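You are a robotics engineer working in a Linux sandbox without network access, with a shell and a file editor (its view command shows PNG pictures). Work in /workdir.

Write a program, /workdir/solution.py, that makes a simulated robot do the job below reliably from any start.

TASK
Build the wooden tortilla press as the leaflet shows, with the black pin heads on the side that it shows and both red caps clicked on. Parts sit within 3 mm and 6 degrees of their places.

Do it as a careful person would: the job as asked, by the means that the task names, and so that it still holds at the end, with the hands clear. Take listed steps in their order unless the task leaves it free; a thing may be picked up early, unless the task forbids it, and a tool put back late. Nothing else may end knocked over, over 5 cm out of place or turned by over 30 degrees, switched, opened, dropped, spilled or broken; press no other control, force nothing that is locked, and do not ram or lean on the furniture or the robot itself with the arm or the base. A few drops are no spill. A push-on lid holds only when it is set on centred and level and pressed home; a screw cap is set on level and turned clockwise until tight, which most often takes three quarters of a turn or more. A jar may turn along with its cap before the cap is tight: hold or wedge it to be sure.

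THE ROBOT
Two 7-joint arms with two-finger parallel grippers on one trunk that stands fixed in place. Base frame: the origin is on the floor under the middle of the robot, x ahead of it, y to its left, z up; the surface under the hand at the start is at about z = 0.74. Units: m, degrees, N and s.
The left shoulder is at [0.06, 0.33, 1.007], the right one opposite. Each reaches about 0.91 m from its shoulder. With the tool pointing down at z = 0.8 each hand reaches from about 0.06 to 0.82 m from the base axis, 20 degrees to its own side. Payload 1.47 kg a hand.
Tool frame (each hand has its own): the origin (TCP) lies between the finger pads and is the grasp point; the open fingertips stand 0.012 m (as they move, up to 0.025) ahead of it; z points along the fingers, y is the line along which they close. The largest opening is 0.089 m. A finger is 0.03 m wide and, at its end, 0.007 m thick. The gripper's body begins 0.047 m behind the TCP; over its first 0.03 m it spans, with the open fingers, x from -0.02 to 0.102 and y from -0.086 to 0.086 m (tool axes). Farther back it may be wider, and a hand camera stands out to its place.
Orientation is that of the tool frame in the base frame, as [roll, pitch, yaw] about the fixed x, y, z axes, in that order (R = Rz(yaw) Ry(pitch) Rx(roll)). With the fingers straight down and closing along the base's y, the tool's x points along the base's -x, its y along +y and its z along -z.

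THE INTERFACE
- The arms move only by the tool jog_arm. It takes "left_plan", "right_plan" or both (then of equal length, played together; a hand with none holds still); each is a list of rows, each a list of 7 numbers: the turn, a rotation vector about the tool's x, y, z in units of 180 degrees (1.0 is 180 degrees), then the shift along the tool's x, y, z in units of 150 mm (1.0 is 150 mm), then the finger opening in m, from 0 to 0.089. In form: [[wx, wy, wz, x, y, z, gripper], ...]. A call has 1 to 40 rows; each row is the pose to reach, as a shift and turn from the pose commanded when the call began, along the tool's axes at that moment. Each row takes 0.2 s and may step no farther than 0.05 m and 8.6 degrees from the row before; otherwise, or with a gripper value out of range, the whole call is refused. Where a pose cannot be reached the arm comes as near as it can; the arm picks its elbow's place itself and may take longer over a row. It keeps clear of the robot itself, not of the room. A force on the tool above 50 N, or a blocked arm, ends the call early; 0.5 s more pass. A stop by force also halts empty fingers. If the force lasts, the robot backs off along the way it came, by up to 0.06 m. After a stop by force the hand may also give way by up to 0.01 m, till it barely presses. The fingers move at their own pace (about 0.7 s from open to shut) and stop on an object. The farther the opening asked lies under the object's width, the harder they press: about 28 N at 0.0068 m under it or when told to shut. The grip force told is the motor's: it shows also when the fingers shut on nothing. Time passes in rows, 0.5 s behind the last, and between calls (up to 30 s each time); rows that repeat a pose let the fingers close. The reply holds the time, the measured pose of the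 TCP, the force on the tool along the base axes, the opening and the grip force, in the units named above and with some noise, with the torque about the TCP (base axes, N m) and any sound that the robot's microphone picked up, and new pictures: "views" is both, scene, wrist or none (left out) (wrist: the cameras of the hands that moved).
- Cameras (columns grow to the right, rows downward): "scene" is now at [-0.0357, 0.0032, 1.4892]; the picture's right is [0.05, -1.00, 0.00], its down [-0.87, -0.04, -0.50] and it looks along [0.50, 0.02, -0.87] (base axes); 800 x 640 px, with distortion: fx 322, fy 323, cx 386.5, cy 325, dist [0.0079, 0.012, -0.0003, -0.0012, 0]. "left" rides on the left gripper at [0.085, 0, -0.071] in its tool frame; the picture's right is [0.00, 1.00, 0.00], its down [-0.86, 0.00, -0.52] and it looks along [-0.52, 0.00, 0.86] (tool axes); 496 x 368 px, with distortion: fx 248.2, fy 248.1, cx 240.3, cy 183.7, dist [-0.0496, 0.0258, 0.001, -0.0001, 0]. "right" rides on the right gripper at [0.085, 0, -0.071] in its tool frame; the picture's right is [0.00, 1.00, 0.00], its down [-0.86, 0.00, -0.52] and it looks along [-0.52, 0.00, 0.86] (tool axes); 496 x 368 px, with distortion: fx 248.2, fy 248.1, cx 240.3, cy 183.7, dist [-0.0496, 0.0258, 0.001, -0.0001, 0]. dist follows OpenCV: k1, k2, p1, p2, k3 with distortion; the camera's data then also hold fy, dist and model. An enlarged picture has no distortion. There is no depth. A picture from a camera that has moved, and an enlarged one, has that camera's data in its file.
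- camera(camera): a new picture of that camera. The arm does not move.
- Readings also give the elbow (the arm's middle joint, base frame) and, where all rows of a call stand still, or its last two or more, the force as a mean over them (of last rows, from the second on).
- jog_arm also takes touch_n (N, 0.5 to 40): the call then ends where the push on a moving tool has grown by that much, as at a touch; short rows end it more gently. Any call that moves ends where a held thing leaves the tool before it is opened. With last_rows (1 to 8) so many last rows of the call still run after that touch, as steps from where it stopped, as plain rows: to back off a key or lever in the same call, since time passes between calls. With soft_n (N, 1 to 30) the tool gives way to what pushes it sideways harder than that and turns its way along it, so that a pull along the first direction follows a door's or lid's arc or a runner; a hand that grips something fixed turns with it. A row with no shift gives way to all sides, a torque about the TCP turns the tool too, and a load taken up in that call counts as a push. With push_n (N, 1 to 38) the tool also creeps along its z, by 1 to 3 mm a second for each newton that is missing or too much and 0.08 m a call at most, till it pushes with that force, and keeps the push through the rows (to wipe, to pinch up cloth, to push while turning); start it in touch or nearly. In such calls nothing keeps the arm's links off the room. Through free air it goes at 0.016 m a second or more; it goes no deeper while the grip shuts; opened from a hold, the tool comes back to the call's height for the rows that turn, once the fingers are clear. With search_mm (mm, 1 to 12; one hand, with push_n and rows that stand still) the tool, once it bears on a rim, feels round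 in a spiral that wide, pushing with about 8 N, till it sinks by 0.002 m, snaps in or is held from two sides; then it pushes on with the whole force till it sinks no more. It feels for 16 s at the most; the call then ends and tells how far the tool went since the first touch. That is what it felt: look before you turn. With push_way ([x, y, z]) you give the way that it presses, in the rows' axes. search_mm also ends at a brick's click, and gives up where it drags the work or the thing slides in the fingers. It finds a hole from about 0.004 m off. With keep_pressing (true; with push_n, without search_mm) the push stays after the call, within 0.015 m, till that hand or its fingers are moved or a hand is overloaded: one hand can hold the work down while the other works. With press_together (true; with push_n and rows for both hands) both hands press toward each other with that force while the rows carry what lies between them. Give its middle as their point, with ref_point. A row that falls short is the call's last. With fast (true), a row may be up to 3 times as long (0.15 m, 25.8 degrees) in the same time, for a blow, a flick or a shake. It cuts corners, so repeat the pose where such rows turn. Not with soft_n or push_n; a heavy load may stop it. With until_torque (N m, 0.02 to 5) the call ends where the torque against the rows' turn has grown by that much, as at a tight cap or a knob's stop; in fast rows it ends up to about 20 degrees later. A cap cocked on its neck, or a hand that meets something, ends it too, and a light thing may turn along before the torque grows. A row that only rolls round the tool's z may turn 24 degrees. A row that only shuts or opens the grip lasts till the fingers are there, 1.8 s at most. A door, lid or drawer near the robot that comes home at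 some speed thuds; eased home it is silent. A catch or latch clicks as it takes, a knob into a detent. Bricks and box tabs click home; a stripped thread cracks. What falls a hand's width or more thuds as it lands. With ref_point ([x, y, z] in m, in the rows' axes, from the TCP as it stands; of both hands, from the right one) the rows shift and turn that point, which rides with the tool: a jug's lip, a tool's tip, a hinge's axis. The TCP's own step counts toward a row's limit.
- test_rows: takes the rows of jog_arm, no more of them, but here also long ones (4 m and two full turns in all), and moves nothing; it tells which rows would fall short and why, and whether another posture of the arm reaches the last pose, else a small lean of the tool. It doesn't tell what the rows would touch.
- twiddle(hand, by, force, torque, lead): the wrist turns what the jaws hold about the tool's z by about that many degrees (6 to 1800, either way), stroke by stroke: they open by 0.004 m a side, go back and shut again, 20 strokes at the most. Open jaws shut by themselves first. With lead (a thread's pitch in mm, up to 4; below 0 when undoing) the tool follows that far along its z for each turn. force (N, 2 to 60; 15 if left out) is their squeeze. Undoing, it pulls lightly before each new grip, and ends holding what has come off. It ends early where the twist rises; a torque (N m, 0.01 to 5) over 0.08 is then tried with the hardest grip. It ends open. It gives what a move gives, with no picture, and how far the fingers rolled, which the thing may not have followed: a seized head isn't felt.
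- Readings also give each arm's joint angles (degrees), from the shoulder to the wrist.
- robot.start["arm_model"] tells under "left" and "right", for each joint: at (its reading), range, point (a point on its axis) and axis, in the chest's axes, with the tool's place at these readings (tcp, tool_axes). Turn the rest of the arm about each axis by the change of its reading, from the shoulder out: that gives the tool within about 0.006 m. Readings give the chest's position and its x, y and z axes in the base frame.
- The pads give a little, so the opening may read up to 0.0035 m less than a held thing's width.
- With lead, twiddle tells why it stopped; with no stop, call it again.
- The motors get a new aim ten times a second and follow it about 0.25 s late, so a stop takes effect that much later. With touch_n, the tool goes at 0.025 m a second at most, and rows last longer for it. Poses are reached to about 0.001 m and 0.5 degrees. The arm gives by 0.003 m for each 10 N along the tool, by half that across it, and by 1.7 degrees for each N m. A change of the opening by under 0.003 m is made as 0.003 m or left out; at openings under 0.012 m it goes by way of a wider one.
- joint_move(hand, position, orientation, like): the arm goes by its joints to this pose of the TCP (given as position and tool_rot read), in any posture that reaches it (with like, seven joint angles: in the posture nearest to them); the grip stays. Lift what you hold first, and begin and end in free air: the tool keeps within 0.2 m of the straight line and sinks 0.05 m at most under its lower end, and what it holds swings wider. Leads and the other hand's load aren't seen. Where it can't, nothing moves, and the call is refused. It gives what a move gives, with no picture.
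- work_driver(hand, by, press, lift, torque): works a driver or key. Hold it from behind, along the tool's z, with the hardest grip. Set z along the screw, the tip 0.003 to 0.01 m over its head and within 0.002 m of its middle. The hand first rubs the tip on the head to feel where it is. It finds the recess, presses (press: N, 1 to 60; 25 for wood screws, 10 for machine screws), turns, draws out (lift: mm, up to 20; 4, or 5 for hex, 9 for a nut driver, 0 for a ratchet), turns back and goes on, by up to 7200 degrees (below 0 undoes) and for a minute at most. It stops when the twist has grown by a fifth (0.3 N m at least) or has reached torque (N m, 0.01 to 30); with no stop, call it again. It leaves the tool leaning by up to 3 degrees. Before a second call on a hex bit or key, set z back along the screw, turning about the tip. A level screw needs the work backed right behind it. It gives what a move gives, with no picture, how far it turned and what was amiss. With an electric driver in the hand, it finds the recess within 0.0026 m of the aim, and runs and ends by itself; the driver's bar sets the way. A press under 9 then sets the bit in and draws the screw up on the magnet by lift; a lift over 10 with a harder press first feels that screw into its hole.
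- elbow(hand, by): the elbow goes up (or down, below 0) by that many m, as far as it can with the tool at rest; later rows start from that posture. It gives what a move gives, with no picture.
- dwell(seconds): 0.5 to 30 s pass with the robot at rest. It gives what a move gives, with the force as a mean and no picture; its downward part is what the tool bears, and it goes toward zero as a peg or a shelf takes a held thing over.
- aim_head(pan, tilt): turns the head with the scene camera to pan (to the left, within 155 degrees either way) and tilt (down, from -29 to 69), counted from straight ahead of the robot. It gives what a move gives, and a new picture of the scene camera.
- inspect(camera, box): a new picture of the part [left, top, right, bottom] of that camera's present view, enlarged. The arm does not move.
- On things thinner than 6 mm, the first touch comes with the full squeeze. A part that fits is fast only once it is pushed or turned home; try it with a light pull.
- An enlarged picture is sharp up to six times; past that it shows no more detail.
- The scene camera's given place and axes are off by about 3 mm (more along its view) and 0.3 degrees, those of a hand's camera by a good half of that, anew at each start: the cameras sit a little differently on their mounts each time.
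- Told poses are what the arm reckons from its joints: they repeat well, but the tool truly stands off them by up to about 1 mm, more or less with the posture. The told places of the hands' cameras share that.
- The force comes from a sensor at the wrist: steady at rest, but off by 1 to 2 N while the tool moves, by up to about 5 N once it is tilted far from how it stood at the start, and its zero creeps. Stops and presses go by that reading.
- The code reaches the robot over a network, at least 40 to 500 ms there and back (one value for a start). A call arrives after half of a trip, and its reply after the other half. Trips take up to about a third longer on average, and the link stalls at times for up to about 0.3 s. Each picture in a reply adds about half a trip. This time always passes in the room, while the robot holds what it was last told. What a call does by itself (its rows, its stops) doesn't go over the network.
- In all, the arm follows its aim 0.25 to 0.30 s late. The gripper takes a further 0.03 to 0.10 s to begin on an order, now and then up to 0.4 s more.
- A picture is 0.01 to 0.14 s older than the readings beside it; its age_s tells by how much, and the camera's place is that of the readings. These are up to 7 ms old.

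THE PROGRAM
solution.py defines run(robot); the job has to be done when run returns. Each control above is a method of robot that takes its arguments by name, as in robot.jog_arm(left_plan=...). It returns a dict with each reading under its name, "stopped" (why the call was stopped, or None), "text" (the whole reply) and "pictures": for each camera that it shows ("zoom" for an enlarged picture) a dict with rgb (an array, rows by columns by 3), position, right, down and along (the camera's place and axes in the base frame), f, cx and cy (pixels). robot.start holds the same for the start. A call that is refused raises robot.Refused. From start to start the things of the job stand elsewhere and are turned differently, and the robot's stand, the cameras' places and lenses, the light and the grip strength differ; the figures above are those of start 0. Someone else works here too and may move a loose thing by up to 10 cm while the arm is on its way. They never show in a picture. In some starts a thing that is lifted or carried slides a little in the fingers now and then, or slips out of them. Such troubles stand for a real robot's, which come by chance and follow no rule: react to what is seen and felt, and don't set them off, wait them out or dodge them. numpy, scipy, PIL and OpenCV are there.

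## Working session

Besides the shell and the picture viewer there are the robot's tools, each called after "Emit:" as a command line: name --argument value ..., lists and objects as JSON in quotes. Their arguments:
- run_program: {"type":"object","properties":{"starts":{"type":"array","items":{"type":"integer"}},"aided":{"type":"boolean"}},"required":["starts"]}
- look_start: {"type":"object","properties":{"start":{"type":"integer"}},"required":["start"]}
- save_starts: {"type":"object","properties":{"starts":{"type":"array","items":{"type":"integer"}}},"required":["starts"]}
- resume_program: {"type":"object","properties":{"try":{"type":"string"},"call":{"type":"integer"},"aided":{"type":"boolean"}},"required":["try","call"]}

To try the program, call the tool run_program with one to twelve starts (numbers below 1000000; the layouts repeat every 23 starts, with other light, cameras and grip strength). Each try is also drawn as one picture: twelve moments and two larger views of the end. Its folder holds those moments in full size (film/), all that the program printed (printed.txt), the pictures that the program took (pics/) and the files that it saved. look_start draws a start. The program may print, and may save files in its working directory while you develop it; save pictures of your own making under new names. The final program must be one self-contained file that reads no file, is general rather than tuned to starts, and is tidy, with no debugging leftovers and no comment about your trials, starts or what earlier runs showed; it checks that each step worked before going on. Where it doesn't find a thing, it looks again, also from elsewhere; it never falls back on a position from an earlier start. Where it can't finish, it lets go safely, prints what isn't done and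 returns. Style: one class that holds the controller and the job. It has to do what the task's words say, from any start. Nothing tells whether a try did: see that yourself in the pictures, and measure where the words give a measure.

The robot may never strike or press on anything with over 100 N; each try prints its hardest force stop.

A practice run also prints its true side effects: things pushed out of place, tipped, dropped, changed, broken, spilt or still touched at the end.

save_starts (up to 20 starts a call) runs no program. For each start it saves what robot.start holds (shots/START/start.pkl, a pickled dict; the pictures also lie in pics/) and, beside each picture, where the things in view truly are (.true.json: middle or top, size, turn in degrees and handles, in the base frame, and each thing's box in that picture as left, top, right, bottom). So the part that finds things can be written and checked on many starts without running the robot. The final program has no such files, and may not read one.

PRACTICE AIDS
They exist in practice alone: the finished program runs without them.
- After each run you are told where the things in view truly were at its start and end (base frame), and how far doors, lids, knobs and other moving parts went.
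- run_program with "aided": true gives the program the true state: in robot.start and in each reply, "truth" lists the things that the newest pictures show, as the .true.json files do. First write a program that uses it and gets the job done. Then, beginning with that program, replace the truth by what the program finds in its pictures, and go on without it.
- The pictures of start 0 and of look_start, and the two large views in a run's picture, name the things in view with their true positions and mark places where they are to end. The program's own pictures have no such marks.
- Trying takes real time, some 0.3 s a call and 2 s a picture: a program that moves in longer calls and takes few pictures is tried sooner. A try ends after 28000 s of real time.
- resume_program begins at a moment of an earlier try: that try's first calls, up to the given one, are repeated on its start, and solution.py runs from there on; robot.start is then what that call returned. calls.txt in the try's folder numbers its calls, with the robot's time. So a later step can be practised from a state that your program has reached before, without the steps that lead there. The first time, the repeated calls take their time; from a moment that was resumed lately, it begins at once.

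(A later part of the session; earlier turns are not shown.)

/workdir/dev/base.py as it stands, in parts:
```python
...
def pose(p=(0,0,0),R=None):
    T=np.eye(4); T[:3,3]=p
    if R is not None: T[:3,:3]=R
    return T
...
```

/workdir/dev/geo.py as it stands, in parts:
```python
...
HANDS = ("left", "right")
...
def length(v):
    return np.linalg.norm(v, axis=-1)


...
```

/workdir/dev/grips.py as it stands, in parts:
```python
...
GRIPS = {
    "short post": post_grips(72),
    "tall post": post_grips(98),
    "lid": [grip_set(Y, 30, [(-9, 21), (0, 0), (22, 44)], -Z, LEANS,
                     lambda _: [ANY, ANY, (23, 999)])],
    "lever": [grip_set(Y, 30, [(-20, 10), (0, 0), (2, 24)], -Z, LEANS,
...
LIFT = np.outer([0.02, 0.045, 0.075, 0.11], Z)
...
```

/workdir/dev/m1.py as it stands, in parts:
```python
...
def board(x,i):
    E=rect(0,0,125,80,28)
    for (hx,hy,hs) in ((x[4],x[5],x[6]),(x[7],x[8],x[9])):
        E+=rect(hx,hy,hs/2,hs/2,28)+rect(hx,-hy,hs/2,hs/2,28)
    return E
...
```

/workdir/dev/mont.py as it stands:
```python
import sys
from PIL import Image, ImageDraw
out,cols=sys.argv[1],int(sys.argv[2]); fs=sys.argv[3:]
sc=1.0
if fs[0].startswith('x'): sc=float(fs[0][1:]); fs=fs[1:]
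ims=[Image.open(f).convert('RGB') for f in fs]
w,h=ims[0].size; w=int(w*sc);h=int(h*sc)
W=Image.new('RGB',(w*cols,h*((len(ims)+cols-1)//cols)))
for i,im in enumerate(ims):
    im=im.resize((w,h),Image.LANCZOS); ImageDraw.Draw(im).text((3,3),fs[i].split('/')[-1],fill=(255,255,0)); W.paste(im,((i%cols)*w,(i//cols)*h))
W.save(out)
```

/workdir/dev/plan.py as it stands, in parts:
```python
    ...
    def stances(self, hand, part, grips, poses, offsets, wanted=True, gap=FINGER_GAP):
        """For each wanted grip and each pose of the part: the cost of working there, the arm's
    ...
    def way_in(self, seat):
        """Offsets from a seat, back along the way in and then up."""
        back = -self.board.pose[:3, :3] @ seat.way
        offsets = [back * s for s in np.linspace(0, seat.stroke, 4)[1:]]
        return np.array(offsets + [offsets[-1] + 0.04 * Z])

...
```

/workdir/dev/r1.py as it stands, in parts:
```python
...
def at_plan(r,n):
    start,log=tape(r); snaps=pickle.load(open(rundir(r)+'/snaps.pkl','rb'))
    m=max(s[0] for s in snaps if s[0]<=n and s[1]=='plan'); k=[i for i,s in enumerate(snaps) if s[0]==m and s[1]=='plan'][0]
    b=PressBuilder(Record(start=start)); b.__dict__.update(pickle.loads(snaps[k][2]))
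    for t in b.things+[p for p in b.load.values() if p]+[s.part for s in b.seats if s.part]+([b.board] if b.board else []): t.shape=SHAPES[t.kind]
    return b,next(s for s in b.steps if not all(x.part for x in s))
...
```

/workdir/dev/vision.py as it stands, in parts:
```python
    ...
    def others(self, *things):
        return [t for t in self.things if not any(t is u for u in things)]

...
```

```bash
cd /workdir/dev; grep -n "move lever" ../runs/019_start104/log.txt | head -3; ./lg 019_start104 290 420 200; grep things ../runs/019_start104/log.txt | grep -o "lev:[^ ]*"; ls ../runs/019_start104 | grep survey
```

```text
107:240 move lever left 3.2 True [ 0.014  0.003 -1.     0.56   0.461  0.769] [ 0.001  0.    -1.     0.662 -0.008  0.84 ]
116:263 move lever left 3.0 True [ 0.009  0.001 -1.     0.561  0.459  0.769] [ 0.     0.003 -1.     0.66  -0.007  0.841]
125:286 move lever left 3.4 True [ 0.011  0.001 -1.     0.56   0.468  0.768] [ 0.001  0.003 -1.     0.66  -0.007  0.84 ]
290 part lever [0.79] 127 [-2.0 -1.3 1.6 | 0.1 -0.3 0.8]
292 part lever [0.79] 108 [-1.0 -0.6 0 | 0 0 -0.2]
297 TEXT joint_move stopped (left hand): the held thing left the tool; the commanded pose heard: thud
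297 setback the lever slipped out of the fingers
305 review cap 106 0.64 0.92
311 review cap 223 0.46 0.95
311 survey 5 18s [[-6.3 1.2 1.1 | 0 0.2 0.4] [2.0 0.5 2.3 | 0 0 0] [-0.6 -1.3 2.4 | 0 0 0]]
313 move lever left 1.3 True [-0.102 -0.132 -0.986 0.67 0.292 0.772] [ 0.168 0.056 -0.984 0.66 -0.007 0.843]
316 part lever [0.52] 135 [-1.2 -0.5 -0.3 | 0.1 0.6 0.1]
318 part lever [0.57] 114 [0.1 0.5 1.2 | 0.1 0.7 0.1]
321 setback the fingers did not get hold of the lever
329 review cap 106 0.64 0.92
335 review cap 232 0.46 0.95
335 survey 5 18s [[-6.3 1.2 1.1 | 0 0.2 0.4] [2.0 0.5 2.3 | 0 0 0] [-0.6 -1.3 2.4 | 0 0 0]]
337 move lever left 1.2 True [-0.083 -0.119 -0.989 0.667 0.293 0.775] [ 0.167 0.057 -0.984 0.66 -0.007 0.843]
341 part lever [0.59] 116 [3.0 0.8 -1.0 | 0 -0.7 0.2]
343 part lever [0.66] 100 [2.6 0.3 -0.9 | 0 -0.8 -0.2]
346 setback the fingers did not get hold of the lever
355 review cap 106 0.65 0.92
361 review cap 226 0.44 0.95
361 survey 5 15s [[-6.3 1.2 1.1 | 0 0.2 0.4] [2.0 0.5 2.3 | 0 0 0] [-0.6 -1.3 2.4 | 0 0 0]]
363 move lever left 1.6 True [-0.196 -0.278 -0.94 0.668 0.298 0.774] [ 0.328 0.107 -0.939 0.656 -0.008 0.844]
366 part lever [0.47] 182 [3.0 -0.6 -1.6 | 0.1 0 0]
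368 part lever [0.58] 116 [-3.3 0.8 0 | 0.1 -0.1 0]
371 setback the fingers did not get hold of the lever
379 review cap 106 0.64 0.92
385 review cap 223 0.46 0.95
385 survey 5 17s [[-6.3 1.2 1.1 | 0 0.2 0.4] [2.0 0.5 2.3 | 0 0 0] [-0.6 -1.3 2.4 | 0 0 0]]
387 move lever left 1.5 True [-0.1 -0.15 -0.984 0.666 0.295 0.771] [ 0.167 0.055 -0.984 0.66 -0.007 0.843]
390 part lever [0.52] 137 [-1.3 0.4 0 | 0 0 -0.5]
392 part lever [0.52] 113 [0.5 0.1 -1.0 | 0 -0.5 0]
395 setback the fingers did not get hold of the lever
403 review cap 106 0.64 0.92
409 review cap 225 0.44 0.95
409 survey 5 17s [[-6.3 1.2 1.1 | 0 0.2 0.4] [2.0 0.5 2.3 | 0 0 0] [-0.6 -1.3 2.4 | 0 0 0]]
411 move lever left 1.3 True [-0.098 -0.145 -0.985 0.665 0.295 0.772] [ 0.167 0.055 -0.984 0.66 -0.007 0.843]
415 part lever [0.64] 116 [4.9 4.9 -1.4 | -0.1 -0.3 -1.6]
417 part lever [0.68] 95 [1.4 -0.3 0.8 | 0 -0.2 0.1]
420 setback the fingers did not get hold of the lever
lev:0.566,0.463,0.740:z1.0:0.71
lev:0.566,0.462,0.741:z1.0:0.58
lev:0.566,0.459,0.741:z1.0:0.62
lev:0.565,0.469,0.740:z1.0:0.60
lev:0.667,0.288,0.742:z1.0:0.51
lev:0.664,0.289,0.745:z1.0:0.54
lev:0.663,0.291,0.742:z1.0:0.52
lev:0.664,0.290,0.741:z1.0:0.49
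lev:0.662,0.291,0.742:z1.0:0.53
lev:0.665,0.288,0.740:z1.0:0.51
lev:0.664,0.289,0.740:z1.0:0.50
lev:0.665,0.288,0.741:z1.0:0.51
lev:0.664,0.289,0.742:z1.0:0.51
v018_survey.jpg
v111_survey.jpg
v261_survey.jpg
v284_survey.jpg
v311_survey.jpg
v335_survey.jpg
v361_survey.jpg
v385_survey.jpg
v409_survey.jpg
v435_survey.jpg
v461_survey.jpg
v485_survey.jpg
v509_survey.jpg
```

```bash
cd /workdir/dev; ./lg 019_start96 70 160 200; grep things ../runs/019_start96/log.txt | head -2;  ls ../runs/019_start96 | grep survey
```

```text
71 part tall post [0.93] 52 [-0.1 0.4 -0.7 | 0 0 0.5]
73 part tall post [0.97] 52 [-0.3 -0.7 0.1 | 0 0 0.1]
79 load tall post [0.64 0.57 0.49] [0.4 -0.4 -0.1 | 0 0.4 0]
80 press 0.96 [0.6 -0.1 0.3 | 0 0 -0.1] [boa:16:0.96]
83 load tall post [0.64 0.57 0.49] [0.3 -0.4 -0.1 | 0 0.4 -0.1]
84 press 0.92 [-0.3 -0.3 -0.1 | 0 0 0] [boa:43:0.92]
86 fed tall post 0 0.1 [-0.5 1.1 1.8] None
90 press 0.95 [0.2 0.1 0 | 0 0 0.1] [boa:16:0.85 tal:52:0.97]
90 seated tall post 0.97 52 [0 0.1 -1.0 | -0.2 0 -0.3]
92 move tall post left 6.0 False [ 0.401 0.298 -0.866 0.841 0.31 0.824] [-0.5 0.003 -0.866 0.476 -0.024 0.824]
96 part tall post [0.92] 66 [0.5 0.3 -0.5 | 0.1 0 0.4]
98 part tall post [0.94] 67 [-0.2 -0.2 0.2 | 0 0 0.1]
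101 TEXT jog_arm stop10
101 setback the tall post slipped out of the fingers
109 review short post 130 0.85 0.86
109 review short post 256 0.7 0.89
109 review tall post 109 0.81 0.11
109 review tall post 230 0.16 -0.49
115 review short post 170 0.78 0.76
115 review short post 358 0.66 0.62
115 review tall post 145 0.7 0.19
115 review tall post 299 0.14 -0.54
115 survey 5 22s [[-2.0 -2.9 -4.8 | 0 0 0.1] [-0.2 -1.5 -2.4 | 0 0 0] [1.2 -0.1 -0.6 | 0 0 0]]
115 setback no grip takes a tall post to its place
121 review short post 133 0.84 0.85
121 review short post 256 0.69 0.89
121 review tall post 121 0.81 0.12
121 review tall post 232 0.17 -0.5
127 review short post 371 0.69 0.62
127 review short post 518 0.65 0.65
127 review tall post 172 0.72 0.33
127 review tall post 234 0.17 -0.48
127 survey 5 23s [[-2.0 -2.9 -4.8 | 0 0 0.1] [-0.2 -1.5 -2.4 | 0 0 0] [1.2 -0.1 -0.6 | 0 0 0]]
127 setback no grip takes a tall post to its place
133 review short post 133 0.83 0.85
133 review short post 256 0.69 0.88
133 review tall post 121 0.81 0.1
133 review tall post 232 0.17 -0.5
139 review short post 186 0.74 0.73
139 review short post 358 0.66 0.61
139 review tall post 157 0.74 0.2
139 review tall post 297 0.15 -0.52
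139 survey 5 20s [[-2.0 -2.9 -4.8 | 0 0 0.1] [-0.2 -1.5 -2.4 | 0 0 0] [1.2 -0.1 -0.6 | 0 0 0]]
139 setback no grip takes a tall post to its place
145 review short post 133 0.82 0.86
145 review short post 256 0.7 0.88
145 review tall post 122 0.82 0.1
145 review tall post 234 0.2 -0.5
151 review short post 165 0.77 0.67
151 review short post 388 0.67 0.63
151 review tall post 157 0.73 0.03
151 review tall post 339 0.17 -0.6
151 survey 5 22s [[-2.0 -2.9 -4.8 | 0 0 0.1] [-0.2 -1.5 -2.4 | 0 0 0] [1.2 -0.1 -0.6 | 0 0 0]]
151 setback no grip takes a tall post to its place
18 things [lea:0.399,-0.171,0.740:z1.0:0.75 boa:0.713,-0.046,0.740:z1.0:0.90 lid:0.761,-0.308,0.740:z1.0:0.75 blo:0.670,0.120,0.740:z1.0:0.84 lev:0.702,-0.500,0.741:z1.0:0.59 res:0.688,0.261,0.740:z1.0:0.87 pin:0.708,0.302,0.756:z0.0:0.72 pin:0.650,0.286,0.755:z-0.0:0.69 tal:0.456,0.122,0.741:z1.0:0.80 sho:0.518,0.027,0.741:z1.0:0.85 sho:0.615,0.344,0.740:z1.0:0.81 tal:0.842,0.310,0.740:z1.0:0.85 cap:0.476,0.345,0.741:z1.0:0.72 cap:0.834,0.191,0.740:z1.0:0.73]
115 things [lea:0.399,-0.171,0.741:z1.0:0.74 boa:0.712,-0.046,0.741:z1.0:0.83 sho:0.612,-0.018,0.745:z1.0:0.78 sho:0.611,-0.068,0.745:z1.0:0.66 tal:0.812,-0.023,0.744:z1.0:0.70 lid:0.760,-0.307,0.741:z1.0:0.77 blo:0.669,0.120,0.741:z1.0:0.85 lev:0.702,-0.500,0.741:z1.0:0.54 res:0.686,0.261,0.740:z1.0:0.87 pin:0.650,0.286,0.755:z-0.0:0.70 pin:0.706,0.301,0.756:z0.0:0.68 tal:0.794,0.283,0.750:z0.0:0.76 cap:0.834,0.191,0.740:z1.0:0.71 cap:0.476,0.345,0.740:z1.0:0.78]
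v018_survey.jpg
v115_survey.jpg
v127_survey.jpg
v139_survey.jpg
v151_survey.jpg
```

```bash
cd /workdir/dev; ./lg 019_start104 238 290 200; python3 mont.py /tmp/m.png 2 ../runs/019_start104/v243_part.jpg ../runs/019_start104/v245_part.jpg ../runs/019_start104/v316_part.jpg ../runs/019_start104/v318_part.jpg; ls ../runs/019_start104/v24*; cat tr.py
```

```text
240 move lever left 3.2 True [ 0.014 0.003 -1. 0.56 0.461 0.769] [ 0.001 0. -1. 0.662 -0.008 0.84 ]
243 part lever [0.84] 128 [-0.3 -2.5 0.5 | 0 0.1 0.8]
245 part lever [0.85] 116 [-0.2 0.1 -0.4 | 0 0.2 0]
248 TEXT jog_arm stop8
248 setback the lever slipped out of the fingers
255 review cap 106 0.65 0.92
261 review cap 215 0.52 0.93
261 survey 5 18s [[-6.3 1.2 1.1 | 0 0.2 0.4] [2.0 0.5 2.3 | 0 0 0] [-0.6 -1.3 2.4 | 0 0 0]]
263 move lever left 3.0 True [ 0.009 0.001 -1. 0.561 0.459 0.769] [ 0. 0.003 -1. 0.66 -0.007 0.841]
266 part lever [0.84] 129 [-0.3 -2.5 0.4 | 0 0.1 0.8]
268 part lever [0.85] 116 [-0.1 0.1 -0.4 | 0 0.1 -0.1]
271 TEXT jog_arm stop6
271 setback the lever slipped out of the fingers
278 review cap 106 0.64 0.93
284 review cap 232 0.46 0.95
284 survey 5 18s [[-6.3 1.2 1.1 | 0 0.2 0.4] [2.0 0.5 2.3 | 0 0 0] [-0.6 -1.3 2.4 | 0 0 0]]
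286 move lever left 3.4 True [ 0.011 0.001 -1. 0.56 0.468 0.768] [ 0.001 0.003 -1. 0.66 -0.007 0.84 ]
290 part lever [0.79] 127 [-2.0 -1.3 1.6 | 0.1 -0.3 0.8]
../runs/019_start104/v243_part.jpg
../runs/019_start104/v245_part.jpg
exec(open('/workdir/dev/rp.py').read())
start,log=tape(sys.argv[1]); h=sys.argv[2]
for n in range(int(sys.argv[3]),int(sys.argv[4])+1):
    name,k,r=log[n-1]
    if isinstance(r,dict) and h+'_position' in r and name!='inspect': print(n,name[:5],r['time'],r[h+'_position'],r[h+'_tool_rot'],r[h+'_width'],r[h+'_grasp_force'],r[h+'_wrist_force'],(r['stopped'] or '')[:40],*[l for l in r['text'].split('\n') if 'heard' in l])
```

View /workdir/runs/019_start96/v115_survey.jpg

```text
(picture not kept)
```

```bash
cd /workdir/dev; export OMP_NUM_THREADS=1; python3 tr.py 019_start104 left 241 250; python3 tr.py 019_start104 left 266 272;  python3 tr.py 019_start104 left 288 298; python3 tr.py 019_start104 left 317 321; grep -h "slipped" ../runs/01[4-9]*/printed.txt | sort | uniq -c; python3 tr.py 019_start96 left 97 102
```

```text
241 jog_a 459.9 [0.2898, 0.4502, 1.1502] [-179.8, 0.1, -89.9] 0.0463 0.1 [-0.2, -0.3, -0.6] 
242 joint 462.8 [0.5609, 0.4613, 0.8789] [180.0, -0.6, 4.4] 0.0463 0.1 [0.1, -0.2, -0.7] 
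244 jog_a 466.5 [0.5601, 0.4592, 0.8148] [180.0, -0.6, 4.8] 0.0463 0.0 [0.0, -0.1, -0.3] 
246 jog_a 470.1 [0.5598, 0.4585, 0.7687] [-179.5, -0.7, 5.3] 0.0463 0.1 [0.0, 0.0, -0.6] 
247 jog_a 471.5 [0.5598, 0.4585, 0.7688] [-179.5, -0.7, 5.3] 0.03 27.8 [-0.5, -0.2, -0.8] 
248 jog_a 473.5 [0.5594, 0.4595, 0.8461] [-179.5, -0.7, 5.3] 0.0 21.1 [0.0, -0.3, -0.8] stopped in row 8 (left hand): the held t
249 jog_a 475.3 [0.5595, 0.4595, 0.8465] [-179.5, -0.7, 5.3] 0.0888 0.1 [-0.1, -0.2, -0.5] 
250 joint 478.3 [0.2899, 0.4502, 1.1505] [-179.9, -0.1, -89.8] 0.0888 0.1 [0.2, -0.1, -1.1] 
267 jog_a 520.0 [0.5606, 0.456, 0.8138] [-179.8, -0.4, 2.6] 0.0456 0.1 [0.0, -0.3, -0.5] 
269 jog_a 523.6 [0.5606, 0.4573, 0.7689] [-179.8, -0.4, 2.6] 0.0456 0.1 [-0.1, -0.4, -0.4] 
270 jog_a 524.8 [0.5607, 0.4573, 0.7691] [-179.8, -0.4, 2.6] 0.03 28.4 [0.4, -0.4, -0.4] 
271 jog_a 526.4 [0.5606, 0.4572, 0.8244] [-179.7, -0.5, 2.6] 0.0 21.3 [0.0, 0.0, -1.0] stopped in row 6 (left hand): the held t
272 jog_a 528.2 [0.5607, 0.4573, 0.8248] [-179.7, -0.5, 2.6] 0.0888 0.1 [0.3, 0.0, -0.9] 
288 joint 570.9 [0.4543, 0.4686, 1.0365] [173.7, 4.0, 45.7] 0.0463 0.0 [-0.3, -0.2, -0.6] 
289 joint 574.4 [0.5613, 0.4683, 0.878] [179.8, 0.7, -175.3] 0.0463 0.0 [-0.2, 0.0, -0.8] 
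291 jog_a 578.1 [0.5574, 0.4666, 0.8141] [179.9, 1.0, -174.3] 0.0463 0.0 [0.0, -0.1, -0.7] 
293 jog_a 581.6 [0.5573, 0.4654, 0.7698] [-179.8, 0.9, -174.4] 0.0463 0.0 [-0.3, -0.1, -0.8] 
294 jog_a 582.9 [0.5572, 0.4655, 0.7698] [-179.9, 0.9, -174.3] 0.03 28.0 [0.0, -0.2, -0.8] 
295 jog_a 585.5 [0.5571, 0.465, 0.8791] [-179.8, 0.8, -174.3] 0.03 27.8 [-0.2, -0.2, -2.1] 
296 joint 588.6 [0.6338, 0.3613, 0.8989] [179.2, -2.6, 96.9] 0.03 28.2 [-0.1, 0.1, -2.0] 
297 joint 590.4 [0.6628, 0.2874, 0.9076] [-177.9, -2.7, 45.3] 0.0 22.4 [0.8, -1.6, -0.8] stopped (left hand): the held thing left heard: thud
298 jog_a 592.0 [0.6621, 0.2904, 0.9071] [-177.8, -2.8, 45.9] 0.0888 0.1 [-0.3, -0.1, -0.7] 
317 jog_a 638.4 [0.6691, 0.2932, 0.8176] [-179.7, -9.3, -127.4] 0.0463 0.0 [-0.2, -0.2, -0.8] 
319 jog_a 642.0 [0.6702, 0.2934, 0.7724] [180.0, -8.2, -127.3] 0.0463 0.1 [0.1, -0.3, -0.8] 
320 jog_a 643.4 [0.67, 0.2935, 0.7724] [180.0, -8.2, -127.3] 0.024 27.8 [-0.5, -0.7, -0.1] 
321 jog_a 644.6 [0.67, 0.2936, 0.7724] [180.0, -8.2, -127.3] 0.0463 0.1 [-0.1, -0.5, -0.7] 
      6 Setback: the cap slipped out of the fingers.
      3 Setback: the lever slipped out of the fingers.
      1 Setback: the short post slipped out of the fingers.
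      4 Setback: the tall post slipped out of the fingers.
97 jog_a 197.9 [0.8403, 0.3092, 0.8687] [179.7, -29.8, 37.0] 0.034 0.2 [-0.1, 0.0, 0.5] 
99 jog_a 201.3 [0.841, 0.3085, 0.8235] [179.7, -29.8, 37.5] 0.034 0.1 [-0.1, -0.1, 0.4] 
100 jog_a 202.8 [0.8411, 0.3085, 0.8235] [179.7, -29.8, 37.5] 0.018 28.1 [-0.1, -0.1, 0.4] 
101 jog_a 205.4 [0.8406, 0.3083, 0.9337] [179.7, -29.8, 37.5] 0.0 20.5 [0.2, 0.0, -0.1] stopped in row 10 (left hand): the held 
102 jog_a 207.0 [0.8407, 0.3086, 0.9337] [179.7, -29.8, 37.5] 0.0887 0.2 [0.1, 0.0, 0.0] 
```

View /tmp/m.png

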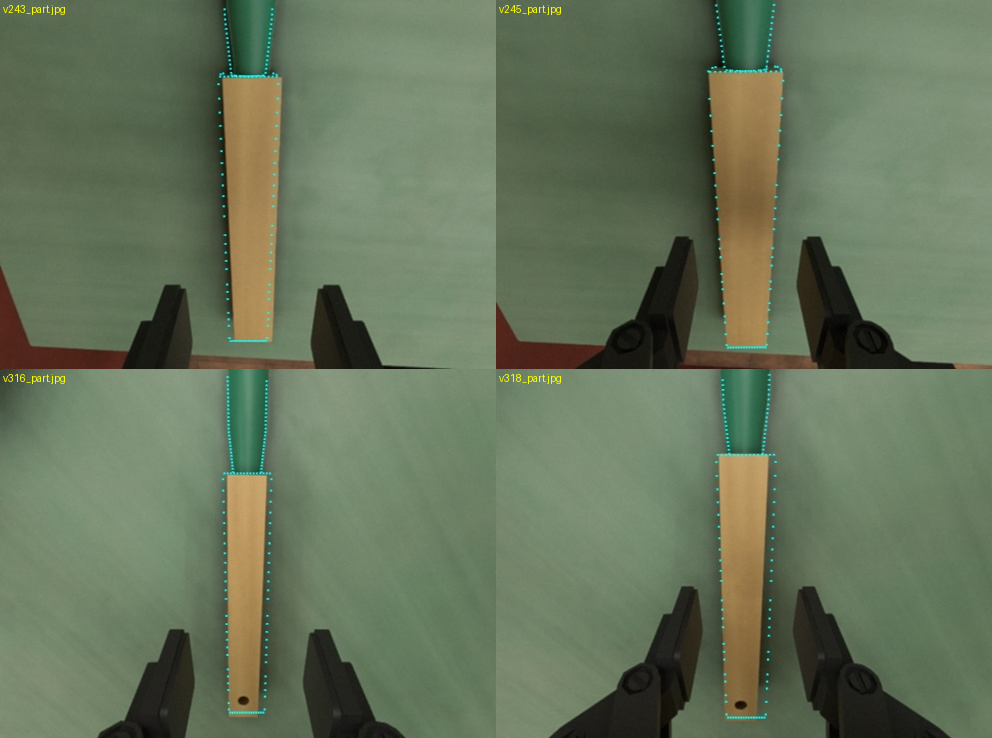

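```bash
cd /workdir/dev; cat rp.py r1.py t5.py t3.py base.py | head -190; ./lg 019_start113 130 200 200
```

```text
import sys,time,pickle,glob,os
exec(''.join(open(f'/workdir/dev/{f}.py').read() for f in ('geo','grips','sight','motion','vision','plan','job','util')))
exec(open('/workdir/dev/lab.py').read().split("for f in ('geo','grips','sight','motion','vision','plan','util')))")[1])
PressBuilder.note=lambda self,*a:None
def rundir(r): return sorted(glob.glob(f'/workdir/runs/{r}' if '_' in str(r) else f'/workdir/runs/*_start{r}'))[-1]
def tape(r):
    start,log=pickle.load(open(rundir(r)+'/tape.pkl','rb'))
    return start,log
def dec(r): return dict(r,pictures={n:dict(p,rgb=cv2.imdecode(p['rgb'],1)) for n,p in r['pictures'].items()})
def restore(r,n):
    """builder as it stood at the last snapshot at or before call n"""
    start,log=tape(r); snaps=pickle.load(open(rundir(r)+'/snaps.pkl','rb'))
    k=max(i for i,s in enumerate(snaps) if s[0]<=n); m,tag,blob=snaps[k]
    b=PressBuilder(Record(start=start)); d=pickle.loads(blob)
    b.__dict__.update(d)
    for t in b.things+[p for p in b.load.values() if p]+[s.part for s in b.seats if s.part]+([b.board] if b.board else []): t.shape=SHAPES[t.kind]
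    b.log=log; b.n=m; b.tag=tag
    return b
def view_at(b,n):
    name,k,r=b.log[n-1]; assert name=='inspect',name
    st=[x[2] for x in b.log[:n] if isinstance(x[2],dict) and 'left_position' in x[2]][-1]
    b.state=st
    return b.make_view(k['camera'],dec(r)['pictures']['zoom'])
def scored(v,t,others=()):
    im=cv2.resize(v.rgb,None,fx=1.5,fy=1.5); l=edge_lines(v,t,solids(list(others)+v.arms)); s,p=edge_profiles(l,1.0)
    blur=np.hypot(.7,.3*MM*v.f/l.depth); f=(s*np.exp(-.5*(p/blur[:,None]/1.5)**2)).max(1)
    for q,x in zip(l.pixels*1.5+.25,f): cv2.circle(im,tuple(np.int32(q*16)),40,(int(255*(1-x)),int(255*x),0),-1,cv2.LINE_AA,4)
    return im
exec(open('/workdir/dev/rp.py').read())
def at_plan(r,n):
    start,log=tape(r); snaps=pickle.load(open(rundir(r)+'/snaps.pkl','rb'))
    m=max(s[0] for s in snaps if s[0]<=n and s[1]=='plan'); k=[i for i,s in enumerate(snaps) if s[0]==m and s[1]=='plan'][0]
    b=PressBuilder(Record(start=start)); b.__dict__.update(pickle.loads(snaps[k][2]))
    for t in b.things+[p for p in b.load.values() if p]+[s.part for s in b.seats if s.part]+([b.board] if b.board else []): t.shape=SHAPES[t.kind]
    return b,next(s for s in b.steps if not all(x.part for x in s))
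if __name__=='__main__':
  for r,n in (('015_start71',361),('015_start76',116)):
    b,step=at_plan(r,n)
    due=[t for t in b.others(*[s.part for s in b.seats]) if t.kind==step[0].kind]
    for m in sorted(b.moves_for(due,step),key=b.cost)[:5]:
        ob=b.obstacles(m.hand); q=m.take.joints
        t=time.time(); w=b.route(m.hand,q)
        print(r,m.hand,round(m.cost,1),bool(m.seat),np.degrees(q).round(),np.degrees(b.joints(m.hand)).round(),b.path_room(m.hand,np.array([b.joints(m.hand),q]),ob),w is not None,round(time.time()-t,2))
        print('    ',b.path_room(m.hand,np.linspace(b.joints(m.hand),q,15),ob))
exec(open('/workdir/dev/t3.py').read().split("from itertools")[0])
for k in ('cap','pin'):
    for g in GRIPS[k]: print(k,g.costs[::2])
rng=np.random.default_rng(int(sys.argv[1]))
CASES=[('cap',1,4),('cap',2,4),('cap',1,7),('cap',2,7),('pin',1,3),('pin',1,6),('short post',1,0),('short post',2,0),('short post',3,0),('tall post',3,1),('tall post',1,1),('tall post',2,1)]
for kind,li,k in CASES*int(sys.argv[2]):
    n=int(rng.integers(23)); b=setup(n); t=time.time()
    for step in b.steps[:k]+[b.steps[k][1:]]:
        for s in step:
            s.part=[t for t in b.others(*[x.part for x in b.seats]) if t.kind==s.kind][0]; s.part.pose=b.board.pose@s.pose
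    part=[t for t in b.others(*[x.part for x in b.seats]) if t.kind==kind][0]
    if kind in('cap','pin'):
        b.things=b.others(*[t for t in b.others(part,*[x.part for x in b.seats]) if t.kind==kind])
    while True:
        sp=np.array([[*(b.board.pose[:2,3]+rng.normal(size=2)*[.12,.25]),rng.uniform(0,6.28)]])
        part.pose=b.settle(kind,LIES[kind][li],sp,True)[0]
        if b.inside_table(sp)[0]>.03 and clearance(solids([part])[0][None],part.shape.halves,*solids(b.others(part)))[0]>0.001: break
    out=[]; step=b.steps[k]
    for c in range(6):
        try: m=b.plan(step)
        except RuntimeError as e: out.append('XXX'); break
        out.append(f'{m.part.kind[:3]}:{m.hand[0]}{m.cost:.1f}'+('' if m.seat else f'*z{m.put.pose[2,2]:.0f}')); m.part.pose=m.put.pose
        if m.seat: break
    print(n,kind,li,k,sp[0,:2],(inverse(b.board.pose)@[*sp[0,:2],0,1])[:2],' '.join(out),round(time.time()-t))
exec(open('/workdir/dev/lab.py').read())
import sys
def setup(n):
    s=pickle.load(open(f'/workdir/shots/{n}/start.pkl','rb'))
    b=PressBuilder(Record(start=s))
    for h in HANDS:
        side = np.sign(b.arms[h].points[0, 1])
        pose = shift(0.29, 0.45 * side, 1.15) @ turn(Z, 90 * side) @ DOWN
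        s[h+'_joint angles']=np.degrees(b.solve(h, pose[None])[0][0]); s[h+'_position']=pose[:3,3]; s[h+'_tool_rot']=Rotation.from_matrix(pose[:3,:3]).as_euler('xyz',True)
    b.find_table(b.make_view('scene',undist(s['pictures']['scene'])))
    b.table.half=np.sort(b.table.half*0+[.36,.65])[np.argsort(np.argsort(b.table.half))]; b.table.sides=b.table.pose[1,3]+np.array([-.65,.65])
    b.things=truth_things(all_truth(n))
    for t in b.things:
        if t.kind=='cap' and abs(t.pose[2,2])<.9: print('cap?')
    if n in (5,6,10,11,20,21): b.things=[Record(kind=k,shape=SHAPES[k],pose=p) for k,p in pickle.load(open(f'/tmp/things{n}.pkl','rb'))]
    b.board=[t for t in b.things if t.kind=='board'][0]
    pins=np.mean([t.pose[:3,3] for t in b.things if t.kind=='pin'],0)
    if (inverse(b.board.pose)@[*pins,1])[1]>0: b.board.pose=b.board.pose@turn(Z,180)
    if not any(t.kind=='leaflet' for t in b.things) and n==5: b.things.append(Record(kind='leaflet',shape=SHAPES['leaflet'],pose=shift(.49,.1,TABLE)))
    return b
from itertools import product
if __name__=='__main__':
  for n in map(int,sys.argv[1:]) if sys.argv[1:] else range(23):
    t=time.time(); b=setup(n); out=[]
    for step in b.steps:
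        c=0
        while any(not s.part for s in step) and c<8:
            c+=1
            try: m=b.plan(step)
            except RuntimeError as e:
                out.append('XXX '+str(e))
                for s in step:
                    if not s.part:
                        s.part=[t for t in b.others(*[x.part for x in b.seats]) if t.kind==s.kind][0]; s.part.pose=b.board.pose@s.pose
                break
            lean=np.degrees(np.arccos(-(m.put.pose@m.grip)[2,2]))
            out.append(f'{m.part.kind[:3]}:{m.hand[0]}{m.cost:.1f}'+('' if m.seat else '*'))
            m.part.pose=m.put.pose
            if m.seat:
                m.seat.part=m.part
                if m.seat.kind=='cap':
                    for s,sd in((m.seat.guides[0],-1),(m.seat,1)):
                        f=b.stances(b.hand_on_side(sd),s.part,PUSHES[s.kind],[s.part.pose],b.way_in(m.seat)*[sd,sd,1],gap=0); out.append(f'p{f.costs.min():.1f}')
    print(n,b.board.pose[:2,3],round(np.degrees(np.arctan2(b.board.pose[1,0],b.board.pose[0,0]))),' '.join(out),round(time.time()-t,1))
import numpy as np, cv2, time, pickle
from scipy.spatial.transform import Rotation as Rot
np.set_printoptions(precision=4,suppress=True,linewidth=160)
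def pose(p=(0,0,0),R=None):
    T=np.eye(4); T[:3,3]=p
    if R is not None: T[:3,:3]=R
    return T
def rot(axis,deg):
    a=np.eye(3)['xyz'.index(axis)] if isinstance(axis,str) else np.array(axis)/np.linalg.norm(axis)
    return Rot.from_rotvec(a*np.radians(deg)).as_matrix()
inv=np.linalg.inv
DOWN=np.diag([-1.,1,-1])
CAM=pose([0.085,0,-0.071],np.array([[0,1,0],[-0.8563,0,-0.5165],[-0.5165,0,0.8563]]).T)
class B:
    def __init__(s,robot):
        s.r=robot; s.last=robot.start; s.grip={h:min(0.089,s.last[h+'_width']) for h in('left','right')}
    def T(s,h): return pose(s.last[h+'_position'],Rot.from_euler('xyz',s.last[h+'_tool_rot'],degrees=True).as_matrix())
    def rows(s,h,T,step=0.04,ang=8.0,n=1):
        D=inv(s.T(h))@T; w=Rot.from_matrix(D[:3,:3]).as_rotvec(); d=D[:3,3]
        n=int(max(n,np.ceil(np.linalg.norm(d)/step),np.ceil(np.degrees(np.linalg.norm(w))/ang)))
        return [[*map(float,w*k/n/np.pi),*map(float,d*k/n/0.15),s.grip[h]] for k in range(1,n+1)]
    def move(s,h,T,step=0.04,fix=False,**kw):
        while True:
            R=s.rows(h,T,step)
            s.last=s.r.jog_arm(**{h+'_plan':R[:40]},**kw)
            if len(R)<=40 or s.last['stopped']: break
        if fix and not s.last['stopped']: return s.move(h,T,step,**kw)
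        s.rep(h,T); return s.last
    def rep(s,h,T=None):
        L=s.last; e=''
        if T is not None:
            D=inv(T)@s.T(h); e=f"err {(s.T(h)-T)[:3,3]*1000} {np.degrees(Rot.from_matrix(D[:3,:3]).magnitude()):.2f}"
        extra=[l for l in L['text'].split('\n') if not l.startswith(('left_','right_','chest','head','time'))]
        print(f"t{L['time']:.1f} {h[0]} p{L[h+'_position']} {e} F{L[h+'_wrist_force']} M{L[h+'_ft_torque']} w{L[h+'_width']} g{L[h+'_grasp_force']} q{L[h+'_joint angles']}",L['stopped'] or '',extra or '')
    def jaw(s,h,w):
        s.grip[h]=w; s.last=s.r.jog_arm(**{h+'_plan':[[0,0,0,0,0,0,w]]}); s.rep(h)
    def view(s,p,dist,az,el):
        # tool pose whose camera looks at p from azimuth az (direction from p to camera), elevation el
        d=-np.array([np.cos(np.radians(az))*np.cos(np.radians(el)),np.sin(np.radians(az))*np.cos(np.radians(el)),np.sin(np.radians(el))])
        r=np.array([np.sin(np.radians(az)),-np.cos(np.radians(az)),0])
        return pose(np.array(p)-dist*d,np.array([r,np.cross(d,r),d]).T)@inv(CAM)
    def px(s,h,p):
        q=(inv(s.T(h)@CAM)@np.append(p,1))[:3]; return np.array([240.3+248.2*q[0]/q[2],183.7+248.2*q[1]/q[2]]),q[2]
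    def zoom(s,h,p,size):
        u,z=s.px(h,p); a=max(41,248*size/z/2); b=a*368/496
        u=np.clip(u,[a,b],[496-a,368-b])
        return s.r.inspect(camera=h,box=[int(u[0]-a),int(u[1]-b),int(u[0]+a),int(u[1]+b)])
    def truth(s,name,src=None):
        return [t for t in (src or s.r.start)['truth'] if t['name'].startswith(name)]
130 load lid [0.58 0.5 0.44] [0.1 0 -0.8 | -0.3 0.2 0]
131 press 0.74 [-1.3 -0.1 0.5 | 0 0 0] [boa:6:0.82 tal:37:0.68 tal:38:0.79]
134 load lid [0.6 0.52 0.46] [0 -0.2 -0.2 | -0.5 0.3 -0.1]
135 press 0.82 [0.3 -0.1 -0.1 | 0 0 -0.2] [boa:4:0.9 tal:32:0.8 tal:34:0.82]
137 fed lid 0 26.1 [ 0.1 0. -4.2] stop20
139 load lid [0.61 0.53 0.47] [0.2 -0.1 -0.5 | -0.5 0.2 -0.1]
140 press 0.78 [0.3 0.1 0.1 | 0 0 0] [boa:4:0.87 sho:11:0.87 sho:8:0.48 tal:30:0.77 tal:30:0.83]
142 fed lid 1 25.8 [ 0.2 -0.2 -3.9] stop6
145 fed lid 2 26.0 [-0.2 -0.1 -2.9] stop5
148 fed lid 3 26.1 [-0.7 -0.2 -3.2] stop6
151 fed lid 4 26.3 [ 0.2 -0.1 -4.8] stop4
154 fed lid 5 25.4 [ 0. 0. -3.6] stop6
157 fed lid 6 25.1 [ 0.2 0. -3.6] stop6
160 fed lid 7 25.6 [ 0.3 0.1 -3.8] stop5
163 fed lid 8 24.6 [ 0.2 0.4 -4.1] stop6
166 fed lid 9 24.4 [ 0.3 0.1 -3.5] stop6
169 fed lid 10 24.1 [ 0.3 -0.4 -3.3] stop6
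172 fed lid 11 1.0 [ 0.6 0.1 -4.4] stop19
173 press 0.76 [0.3 0.2 -0.1 | 0 0 0.1] [sho:34:0.67 sho:10:0.78 tal:30:0.79 tal:29:0.85]
178 press 0.8 [-0.8 0.4 -0.1 | 0 0 0.4] [boa:13:0.84 sho:81:0.8 sho:63:0.81 tal:39:0.73 tal:39:0.82 lid:182:0.81]
178 seated lid 0.81 182 [1.4 0.7 -1.6 | -0.3 0 -0.2]
179 move pin right 1.7 True [-0.123 0.065 -0.99 0.58 -0.241 0.772] [-0.069 -0.013 -0.998 0.61 0.047 0.816]
183 part pin [0.69] 146 [0.4 -0.1 1.1 | 0.9 0.1 0]
185 part pin [0.78] 146 [0.3 0.3 0.2 | 0 0 0]
190 load pin [0.51 0.43 0.37] [0.6 0.1 -0.6 | 0.1 -0.1 0]
191 press 0.82 [1.2 -0.1 -0.1 | 0 0 0.1] [boa:4:0.73 sho:72:0.76 sho:48:0.96 lid:21:0.76]
194 load pin [0.53 0.46 0.39] [-0.1 -0.2 0.3 | 0.1 -0.3 0]
195 press 0.79 [-0.2 0 0.4 | 0 0 0] [boa:7:0.92 sho:65:0.83 lid:12:0.47]
198 fed pin 0 -1.1 [ 0. -0.2 -0.6] None
```

```bash
cd /workdir/runs; python3 - <<'E'
import glob,re
for kind,g,o in (('lid','sho','tal'),('lever','tal','sho')):
    out=[]
    for f in sorted(glob.glob('01[3-9]_*/log.txt')):
        L=open(f).read().split('\n'); 
        for i,l in enumerate(L):
            if re.match(rf'\d+ fed {kind} 0 ',l):
                p=L[i-1]; a=sum(int(x) for x in re.findall(g+r':(\d+)',p)); b=sum(int(x) for x in re.findall(o+r':(\d+)',p))
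                n=0
                for m in L[i:]:
                    if ' seated ' in m or 'setback' in m: break
                    n+=' fed ' in m
                out.append((a>b,a,b,n))
    print(kind,' '.join(f'{a}/{b}:{n}' for _,a,b,n in sorted(out)))
E
cd ../dev; ./lg 019_start113 225 330 160 | grep -E "move|setback|survey"; export OMP_NUM_THREADS=1; cat > /tmp/q.py <<'E'
exec(open('/workdir/dev/r1.py').read().split("if __name__")[0])
b,step=at_plan('019_start96',115)
part=[t for t in b.others(*[s.part for s in b.seats]) if t.kind=='tall post'][0]
print(part.pose)
known=b.things
for name,th in [('all',known),('none',[part])]+[('no '+t.kind,b.others(t)) for t in known if t is not part and length((t.pose-part.pose)[:3,3])<.2]:
    b.things=th
    print(name,[round(float(b.stances('left',part,g,[part.pose],LIFT).costs.min()),1) for g in GRIPS['tall post']])
E
python3 /tmp/q.py
```

```text
lid 0/56:1 0/62:3 0/66:12 0/98:1 0/128:3 0/132:1 0/135:1 8/75:2 9/62:1 9/123:1 9/125:1 10/60:1 10/127:1 11/148:1 12/104:1 12/110:1 15/20:1 18/21:1 25/33:1 26/30:1 27/32:1 28/30:1 29/35:1 23/22:1 27/22:1 27/26:1 28/26:1 32/31:1 53/10:1 85/7:1
lever 8/50:2 12/63:1 13/68:1 14/14:1 17/21:1 19/27:1 20/28:7 15/0:1 30/13:1 31/15:1 37/10:1 52/13:2 52/21:1 52/23:1 54/13:1 54/19:2 55/29:5 56/21:1 64/18:1 80/3:5 80/8:1 80/14:2 82/9:1 83/10:1 84/7:1 85/9:1
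253 move lever left 1.5 True [-0.09 -0.14 -0.986 0.442 0.523 0.771] [-0.171 -0.034 -0.985 0.498 0.077 0.841]
289 setback no grip takes a pin to its place
301 survey 5 17s [[-1.0 -4.2 0 | 0 0.1 0] [0.2 -0.6 2.9 | 0 0 0] [1.3 0.4 -1.6 | 0 0 0]]
303 move pin right 1.6 True [-0.12 0.07 -0.99 0.527 -0.212 0.773] [-0.068 -0.016 -0.998 0.416 0.008 0.842]
326 move cap left 4.2 True [ 0.16 -0.55 -0.82 0.68 -0.122 0.772] [-0.117 -0.861 -0.495 0.393 0.124 0.827]
[[ 0.965  0.003 -0.261  0.794]
 [-0.261  0.002 -0.965  0.283]
 [-0.002  1.     0.003  0.75 ]
 [ 0.     0.     0.     1.   ]]
all [inf, inf, inf, inf, inf, inf, inf, inf, inf, inf]
none [inf, inf, inf, inf, inf, inf, inf, inf, inf, inf]
no rest [inf, inf, inf, inf, inf, inf, inf, inf, inf, inf]
no pin [inf, inf, inf, inf, inf, inf, inf, inf, inf, inf]
no pin [inf, inf, inf, inf, inf, inf, inf, inf, inf, inf]
no cap [inf, inf, inf, inf, inf, inf, inf, inf, inf, inf]
```

```bash
cd /workdir/dev; ./lg 019_start113 255 303 200; export OMP_NUM_THREADS=1; cat > /tmp/q.py <<'E'
exec(open('/workdir/dev/r1.py').read().split("if __name__")[0])
b,step=at_plan('019_start113',289)
for t in b.things: print(t.kind,t.pose[:3,3],t.pose[:3,2])
part=[t for t in b.others(*[s.part for s in b.seats]) if t.kind=='pin'][0]
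seat=step[0]
for h in HANDS:
  for g in GRIPS['pin']:
    print(h,b.stances(h,part,g,[part.pose],LIFT).costs.ravel(), b.stances(h,part,g,[b.board.pose@seat.pose],b.way_in(seat),True,0).costs.ravel())
E
python3 /tmp/q.py; grep things ../runs/019_start113/log.txt | sed -n 2p
```

```text
256 part lever [0.78] 152 [-1.4 0.1 -0.5 | 0 -0.2 0.1]
258 part lever [0.82] 121 [-1.4 0.4 0.5 | 0 0 0]
263 load lever [0.53 0.47 0.42] [0 0.3 -0.2 | 0 -0.1 0.1]
264 press 0.84 [-0.7 0.2 0.3 | 0 0 -0.1] [boa:21:0.88 sho:11:0.53 sho:6:0.39 tal:23:0.97 tal:27:0.97 lid:65:0.82]
267 load lever [0.55 0.53 0.48] [0 0 -0.4 | 0 0 0.1]
268 press 0.84 [0.4 0.2 -0.1 | 0 0 0] [boa:18:0.91 sho:21:0.68 sho:8:0.79 tal:25:0.89 tal:30:0.95 lid:69:0.82]
270 fed lever 0 28.9 [ 0.4 0.6 -0.9] stop6
272 load lever [0.55 0.52 0.45] [0 -0.4 -0.5 | 0 0.2 0.1]
273 press 0.88 [-0.2 -0.3 0.1 | 0 0 0] [boa:18:0.88 sho:10:0.87 sho:10:0.81 tal:28:0.92 tal:28:0.96 lid:67:0.84]
275 fed lever 1 28.5 [ 0.3 0.7 -1.1] stop5
278 fed lever 2 27.6 [ 0.4 0.5 -0.9] stop6
281 fed lever 3 26.6 [ 0.4 0.7 -1. ] stop6
284 fed lever 4 0.4 [0.5 0.9 2. ] stop21
288 press 0.82 [0.1 -0.1 -0.1 | 0 0 -0.1] [boa:21:0.87 sho:52:0.8 sho:60:0.75 tal:73:0.92 tal:67:0.94 lid:79:0.71 pin:14:0.82 cap:26:0.54 lev:147:0.86]
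288 seated lever 0.86 147 [2.4 0.3 -0.3 | -0.3 -1.3 0.1]
289 setback no grip takes a pin to its place
295 review lever 310 0.84 0.96
295 review pin 127 0.2 -0.34
301 review lever 438 0.8 0.9
301 review pin 170 0.17 -0.44
301 survey 5 17s [[-1.0 -4.2 0 | 0 0.1 0] [0.2 -0.6 2.9 | 0 0 0] [1.3 0.4 -1.6 | 0 0 0]]
303 move pin right 1.6 True [-0.12 0.07 -0.99 0.527 -0.212 0.773] [-0.068 -0.016 -0.998 0.416 0.008 0.842]
leaflet [0.77  0.054 0.742] [-0.    -0.001  1.   ]
board [0.502 0.078 0.739] [ 0.001 -0.     1.   ]
lid [0.502 0.078 0.767] [ 0.001 -0.     1.   ]
block [ 0.53  -0.071  0.74 ] [0.001 0.003 1.   ]
lever [0.502 0.078 0.811] [ 0.001 -0.     1.   ]
rest [ 0.577 -0.178  0.74 ] [0.002 0.001 1.   ]
pin [0.607 0.065 0.799] [-0.197  0.98   0.   ]
pin [ 0.561 -0.141  0.757] [-0.457 -0.89   0.003]
tall post [0.409 0.034 0.743] [ 0.001 -0.     1.   ]
tall post [0.399 0.083 0.743] [ 0.001 -0.     1.   ]
short post [0.595 0.122 0.743] [ 0.001 -0.     1.   ]
short post [0.605 0.073 0.743] [ 0.001 -0.     1.   ]
cap [0.593 0.131 0.799] [-0.197  0.98   0.   ]
cap [ 0.682 -0.125  0.739] [-0. -0.  1.]
left [inf inf inf inf inf inf] [  inf   inf 0.786 0.632 1.429 0.8  ]
left [inf inf inf inf] [0.427 0.427 0.649 0.495]
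left [inf inf] [0.427 0.427]
right [inf inf inf inf inf inf] [  inf   inf 0.838 0.664 1.435 0.795]
right [inf inf inf inf] [0.427 0.427 0.697 0.526]
right [inf inf] [0.427 0.427]
301 things [lea:0.769,0.054,0.743:z1.0:0.82 boa:0.502,0.078,0.741:z1.0:0.75 sho:0.605,0.073,0.745:z1.0:0.81 sho:0.596,0.122,0.744:z1.0:0.76 tal:0.409,0.034,0.745:z1.0:0.75 tal:0.399,0.083,0.745:z1.0:0.91 lid:0.502,0.078,0.769:z1.0:0.65 pin:0.607,0.064,0.801:z-0.0:0.61 cap:0.594,0.131,0.800:z-0.0:0.65 lev:0.502,0.078,0.813:z1.0:0.80 blo:0.529,-0.071,0.741:z1.0:0.85 res:0.577,-0.178,0.741:z1.0:0.88 pin:0.534,-0.194,0.756:z0.0:0.70 cap:0.681,-0.125,0.740:z1.0:0.73]
```

```bash
cd /workdir/dev; grep things ../runs/019_start113/log.txt | sed -n 1p; ls ../runs/019_start113/*survey*; cat v2.py; sed -n 1,38p lab.py
```

```text
21 things [lea:0.770,0.054,0.742:z1.0:0.79 boa:0.501,0.078,0.740:z1.0:0.91 lid:0.520,0.307,0.740:z1.0:0.79 blo:0.530,-0.071,0.740:z1.0:0.83 lev:0.444,0.528,0.741:z1.0:0.78 res:0.577,-0.178,0.740:z1.0:0.83 pin:0.587,-0.223,0.756:z0.0:0.71 pin:0.561,-0.141,0.757:z0.0:0.41 tal:0.471,-0.191,0.740:z1.0:0.78 tal:0.499,-0.333,0.740:z1.0:0.84 sho:0.369,-0.091,0.757:z0.0:0.73 sho:0.458,-0.134,0.740:z1.0:0.75 cap:0.673,0.006,0.740:z1.0:0.68 cap:0.682,-0.125,0.739:z1.0:0.70]
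../runs/019_start113/v021_survey.jpg
../runs/019_start113/v301_survey.jpg
../runs/019_start113/v407_survey.jpg
exec(open('/workdir/dev/rp.py').read())
ims=[]
for n in map(int,sys.argv[1:]):
    b,vs,tr=survey(n); b.find_table(vs[0]); t=time.time()
    for k in (3,5):
        old=b.camera_errors[vs[k].camera]; b.calibrate(vs[k+1]); vs[k].pose=vs[k].pose@b.camera_errors[vs[k].camera]
    sc=vs[:3]; cl=[vs[3],vs[5]]
    m=b.explain(sc); b.align(sc,cl); m=b.explain(sc+cl)
    print(n,f'{time.time()-t:.0f}s',m,compare(b.things,tr).replace(' s0',' '))
    L=[t for t in b.things if t.kind=='leaflet']; T=[t for t in tr if t.kind=='leaflet']
    print('   L',[(l.pose[:2,3],l.pose[0,0].round(2),round(float(l.support),2)) for l in L]) if not T else 0
    pickle.dump([(t.kind,t.pose) for t in b.things],open(f'/tmp/things{n}.pkl','wb'))
    ims+=[draw(v,b.things) for v in sc[1:]+cl]
    cv2.imwrite(f'/tmp/sv{n}.png',np.vstack([np.hstack([cv2.resize(i,(700,540)) for i in ims[-4:][k:k+2]]) for k in (0,2)])[:,:,::-1])
import resource; print('maxrss MB',resource.getrusage(0).ru_maxrss/1e3)
import time
exec(''.join(open(f'/workdir/dev/{f}.py').read() for f in ('geo','grips','sight','motion','vision','plan','util')))
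def undist(p):
    if p.get('dist') is None or not np.any(p['dist']): return p
    K=np.array([[p['f'],0,p['cx']],[0,p.get('fy',p['f']),p['cy']],[0,0,1]]); K2=K.copy(); K2[1,1]=K2[0,0]
    h,w=p['rgb'].shape[:2]; m=cv2.initUndistortRectifyMap(K,np.array(p['dist'],float),None,K2,(w,h),cv2.CV_32FC1)
    return dict(p,rgb=cv2.remap(p['rgb'],*m,cv2.INTER_CUBIC,borderMode=cv2.BORDER_REPLICATE))
def survey(n):
    f=sorted(glob.glob(f'/workdir/runs/*_start{n}/survey.pkl'))[-1]
    log,start=pickle.load(open(f,'rb'))
    b=PressBuilder(Record(start=start)); vs=[]
    for name,p,st in log:
        b.state=st; vs.append(b.make_view(name,undist(p)))
    return b,vs,truth_things(start['truth'])
PAL=np.array([(60,160,60),(240,220,120),(150,80,30),(255,0,0),(0,0,0),(190,190,190),(0,200,200)],float)
def classes(v): return np.uint8(np.tensordot(v.shares,PAL,(0,0))+(1-v.shares.sum(0))[...,None]*np.array([255,0,255]))
def draw(v,things,im=None,s=1):
    im=cv2.resize(v.rgb if im is None else im,None,fx=s,fy=s,interpolation=cv2.INTER_CUBIC).copy()
    for t in things:
        l=edge_lines(v,t,solids([u for u in things if u is not t and not(u.kind=='rest' and t.kind=='pin')]+v.arms),9999)
        for p in l.pixels: cv2.circle(im,tuple(np.int32((p*s+(s-1)/2)*16)),10,(0,0,255),-1,cv2.LINE_AA,4)
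    return im
def sheet(ims,cols,w=640,out='/workdir/pics/m.png'):
    h=int(w*.77); ims=[cv2.resize(i,(w,h),interpolation=cv2.INTER_AREA) for i in ims]
    ims+= [ims[0]*0]*(-len(ims)%cols)
    cv2.imwrite(out,np.vstack([np.hstack(ims[i:i+cols]) for i in range(0,len(ims),cols)])[:,:,::-1])
def mid(t): return carry(t.pose,t.shape.poses[0,None,:3,3])[0]
def compare(things,truth):
    out=[]
    for t in truth:
        c=[u for u in things if u.kind==t.kind]
        if not c: out.append(t.kind+':MISSING'); continue
        u=min(c,key=lambda u:length(mid(u)-mid(t)))
        like=LIKE_POSES.get(t.kind,HALF_TURNS if t.kind!='leaflet' else HALF_TURNS[:1])
        a=min(np.degrees(length(between(u.pose@S,t.pose)[3:])) for S in like) if len(like)<5 else np.degrees(np.arccos(np.clip(u.pose[:3,2]@t.pose[:3,2],-1,1)))
        d=length(mid(u)-mid(t))*1e3
        out.append(f'{t.kind[:3]} {d:.0f}/{a:.0f} s{u.support:.2f}'+(' BAD' if d>9 or a>12 else ''))
    return '; '.join(out)
```

View /workdir/runs/019_start113/v018_survey.jpg

```text
The path /workdir/runs/019_start113/v018_survey.jpg does not exist. Please provide a valid path.
```

View /workdir/runs/019_start113/v021_survey.jpg

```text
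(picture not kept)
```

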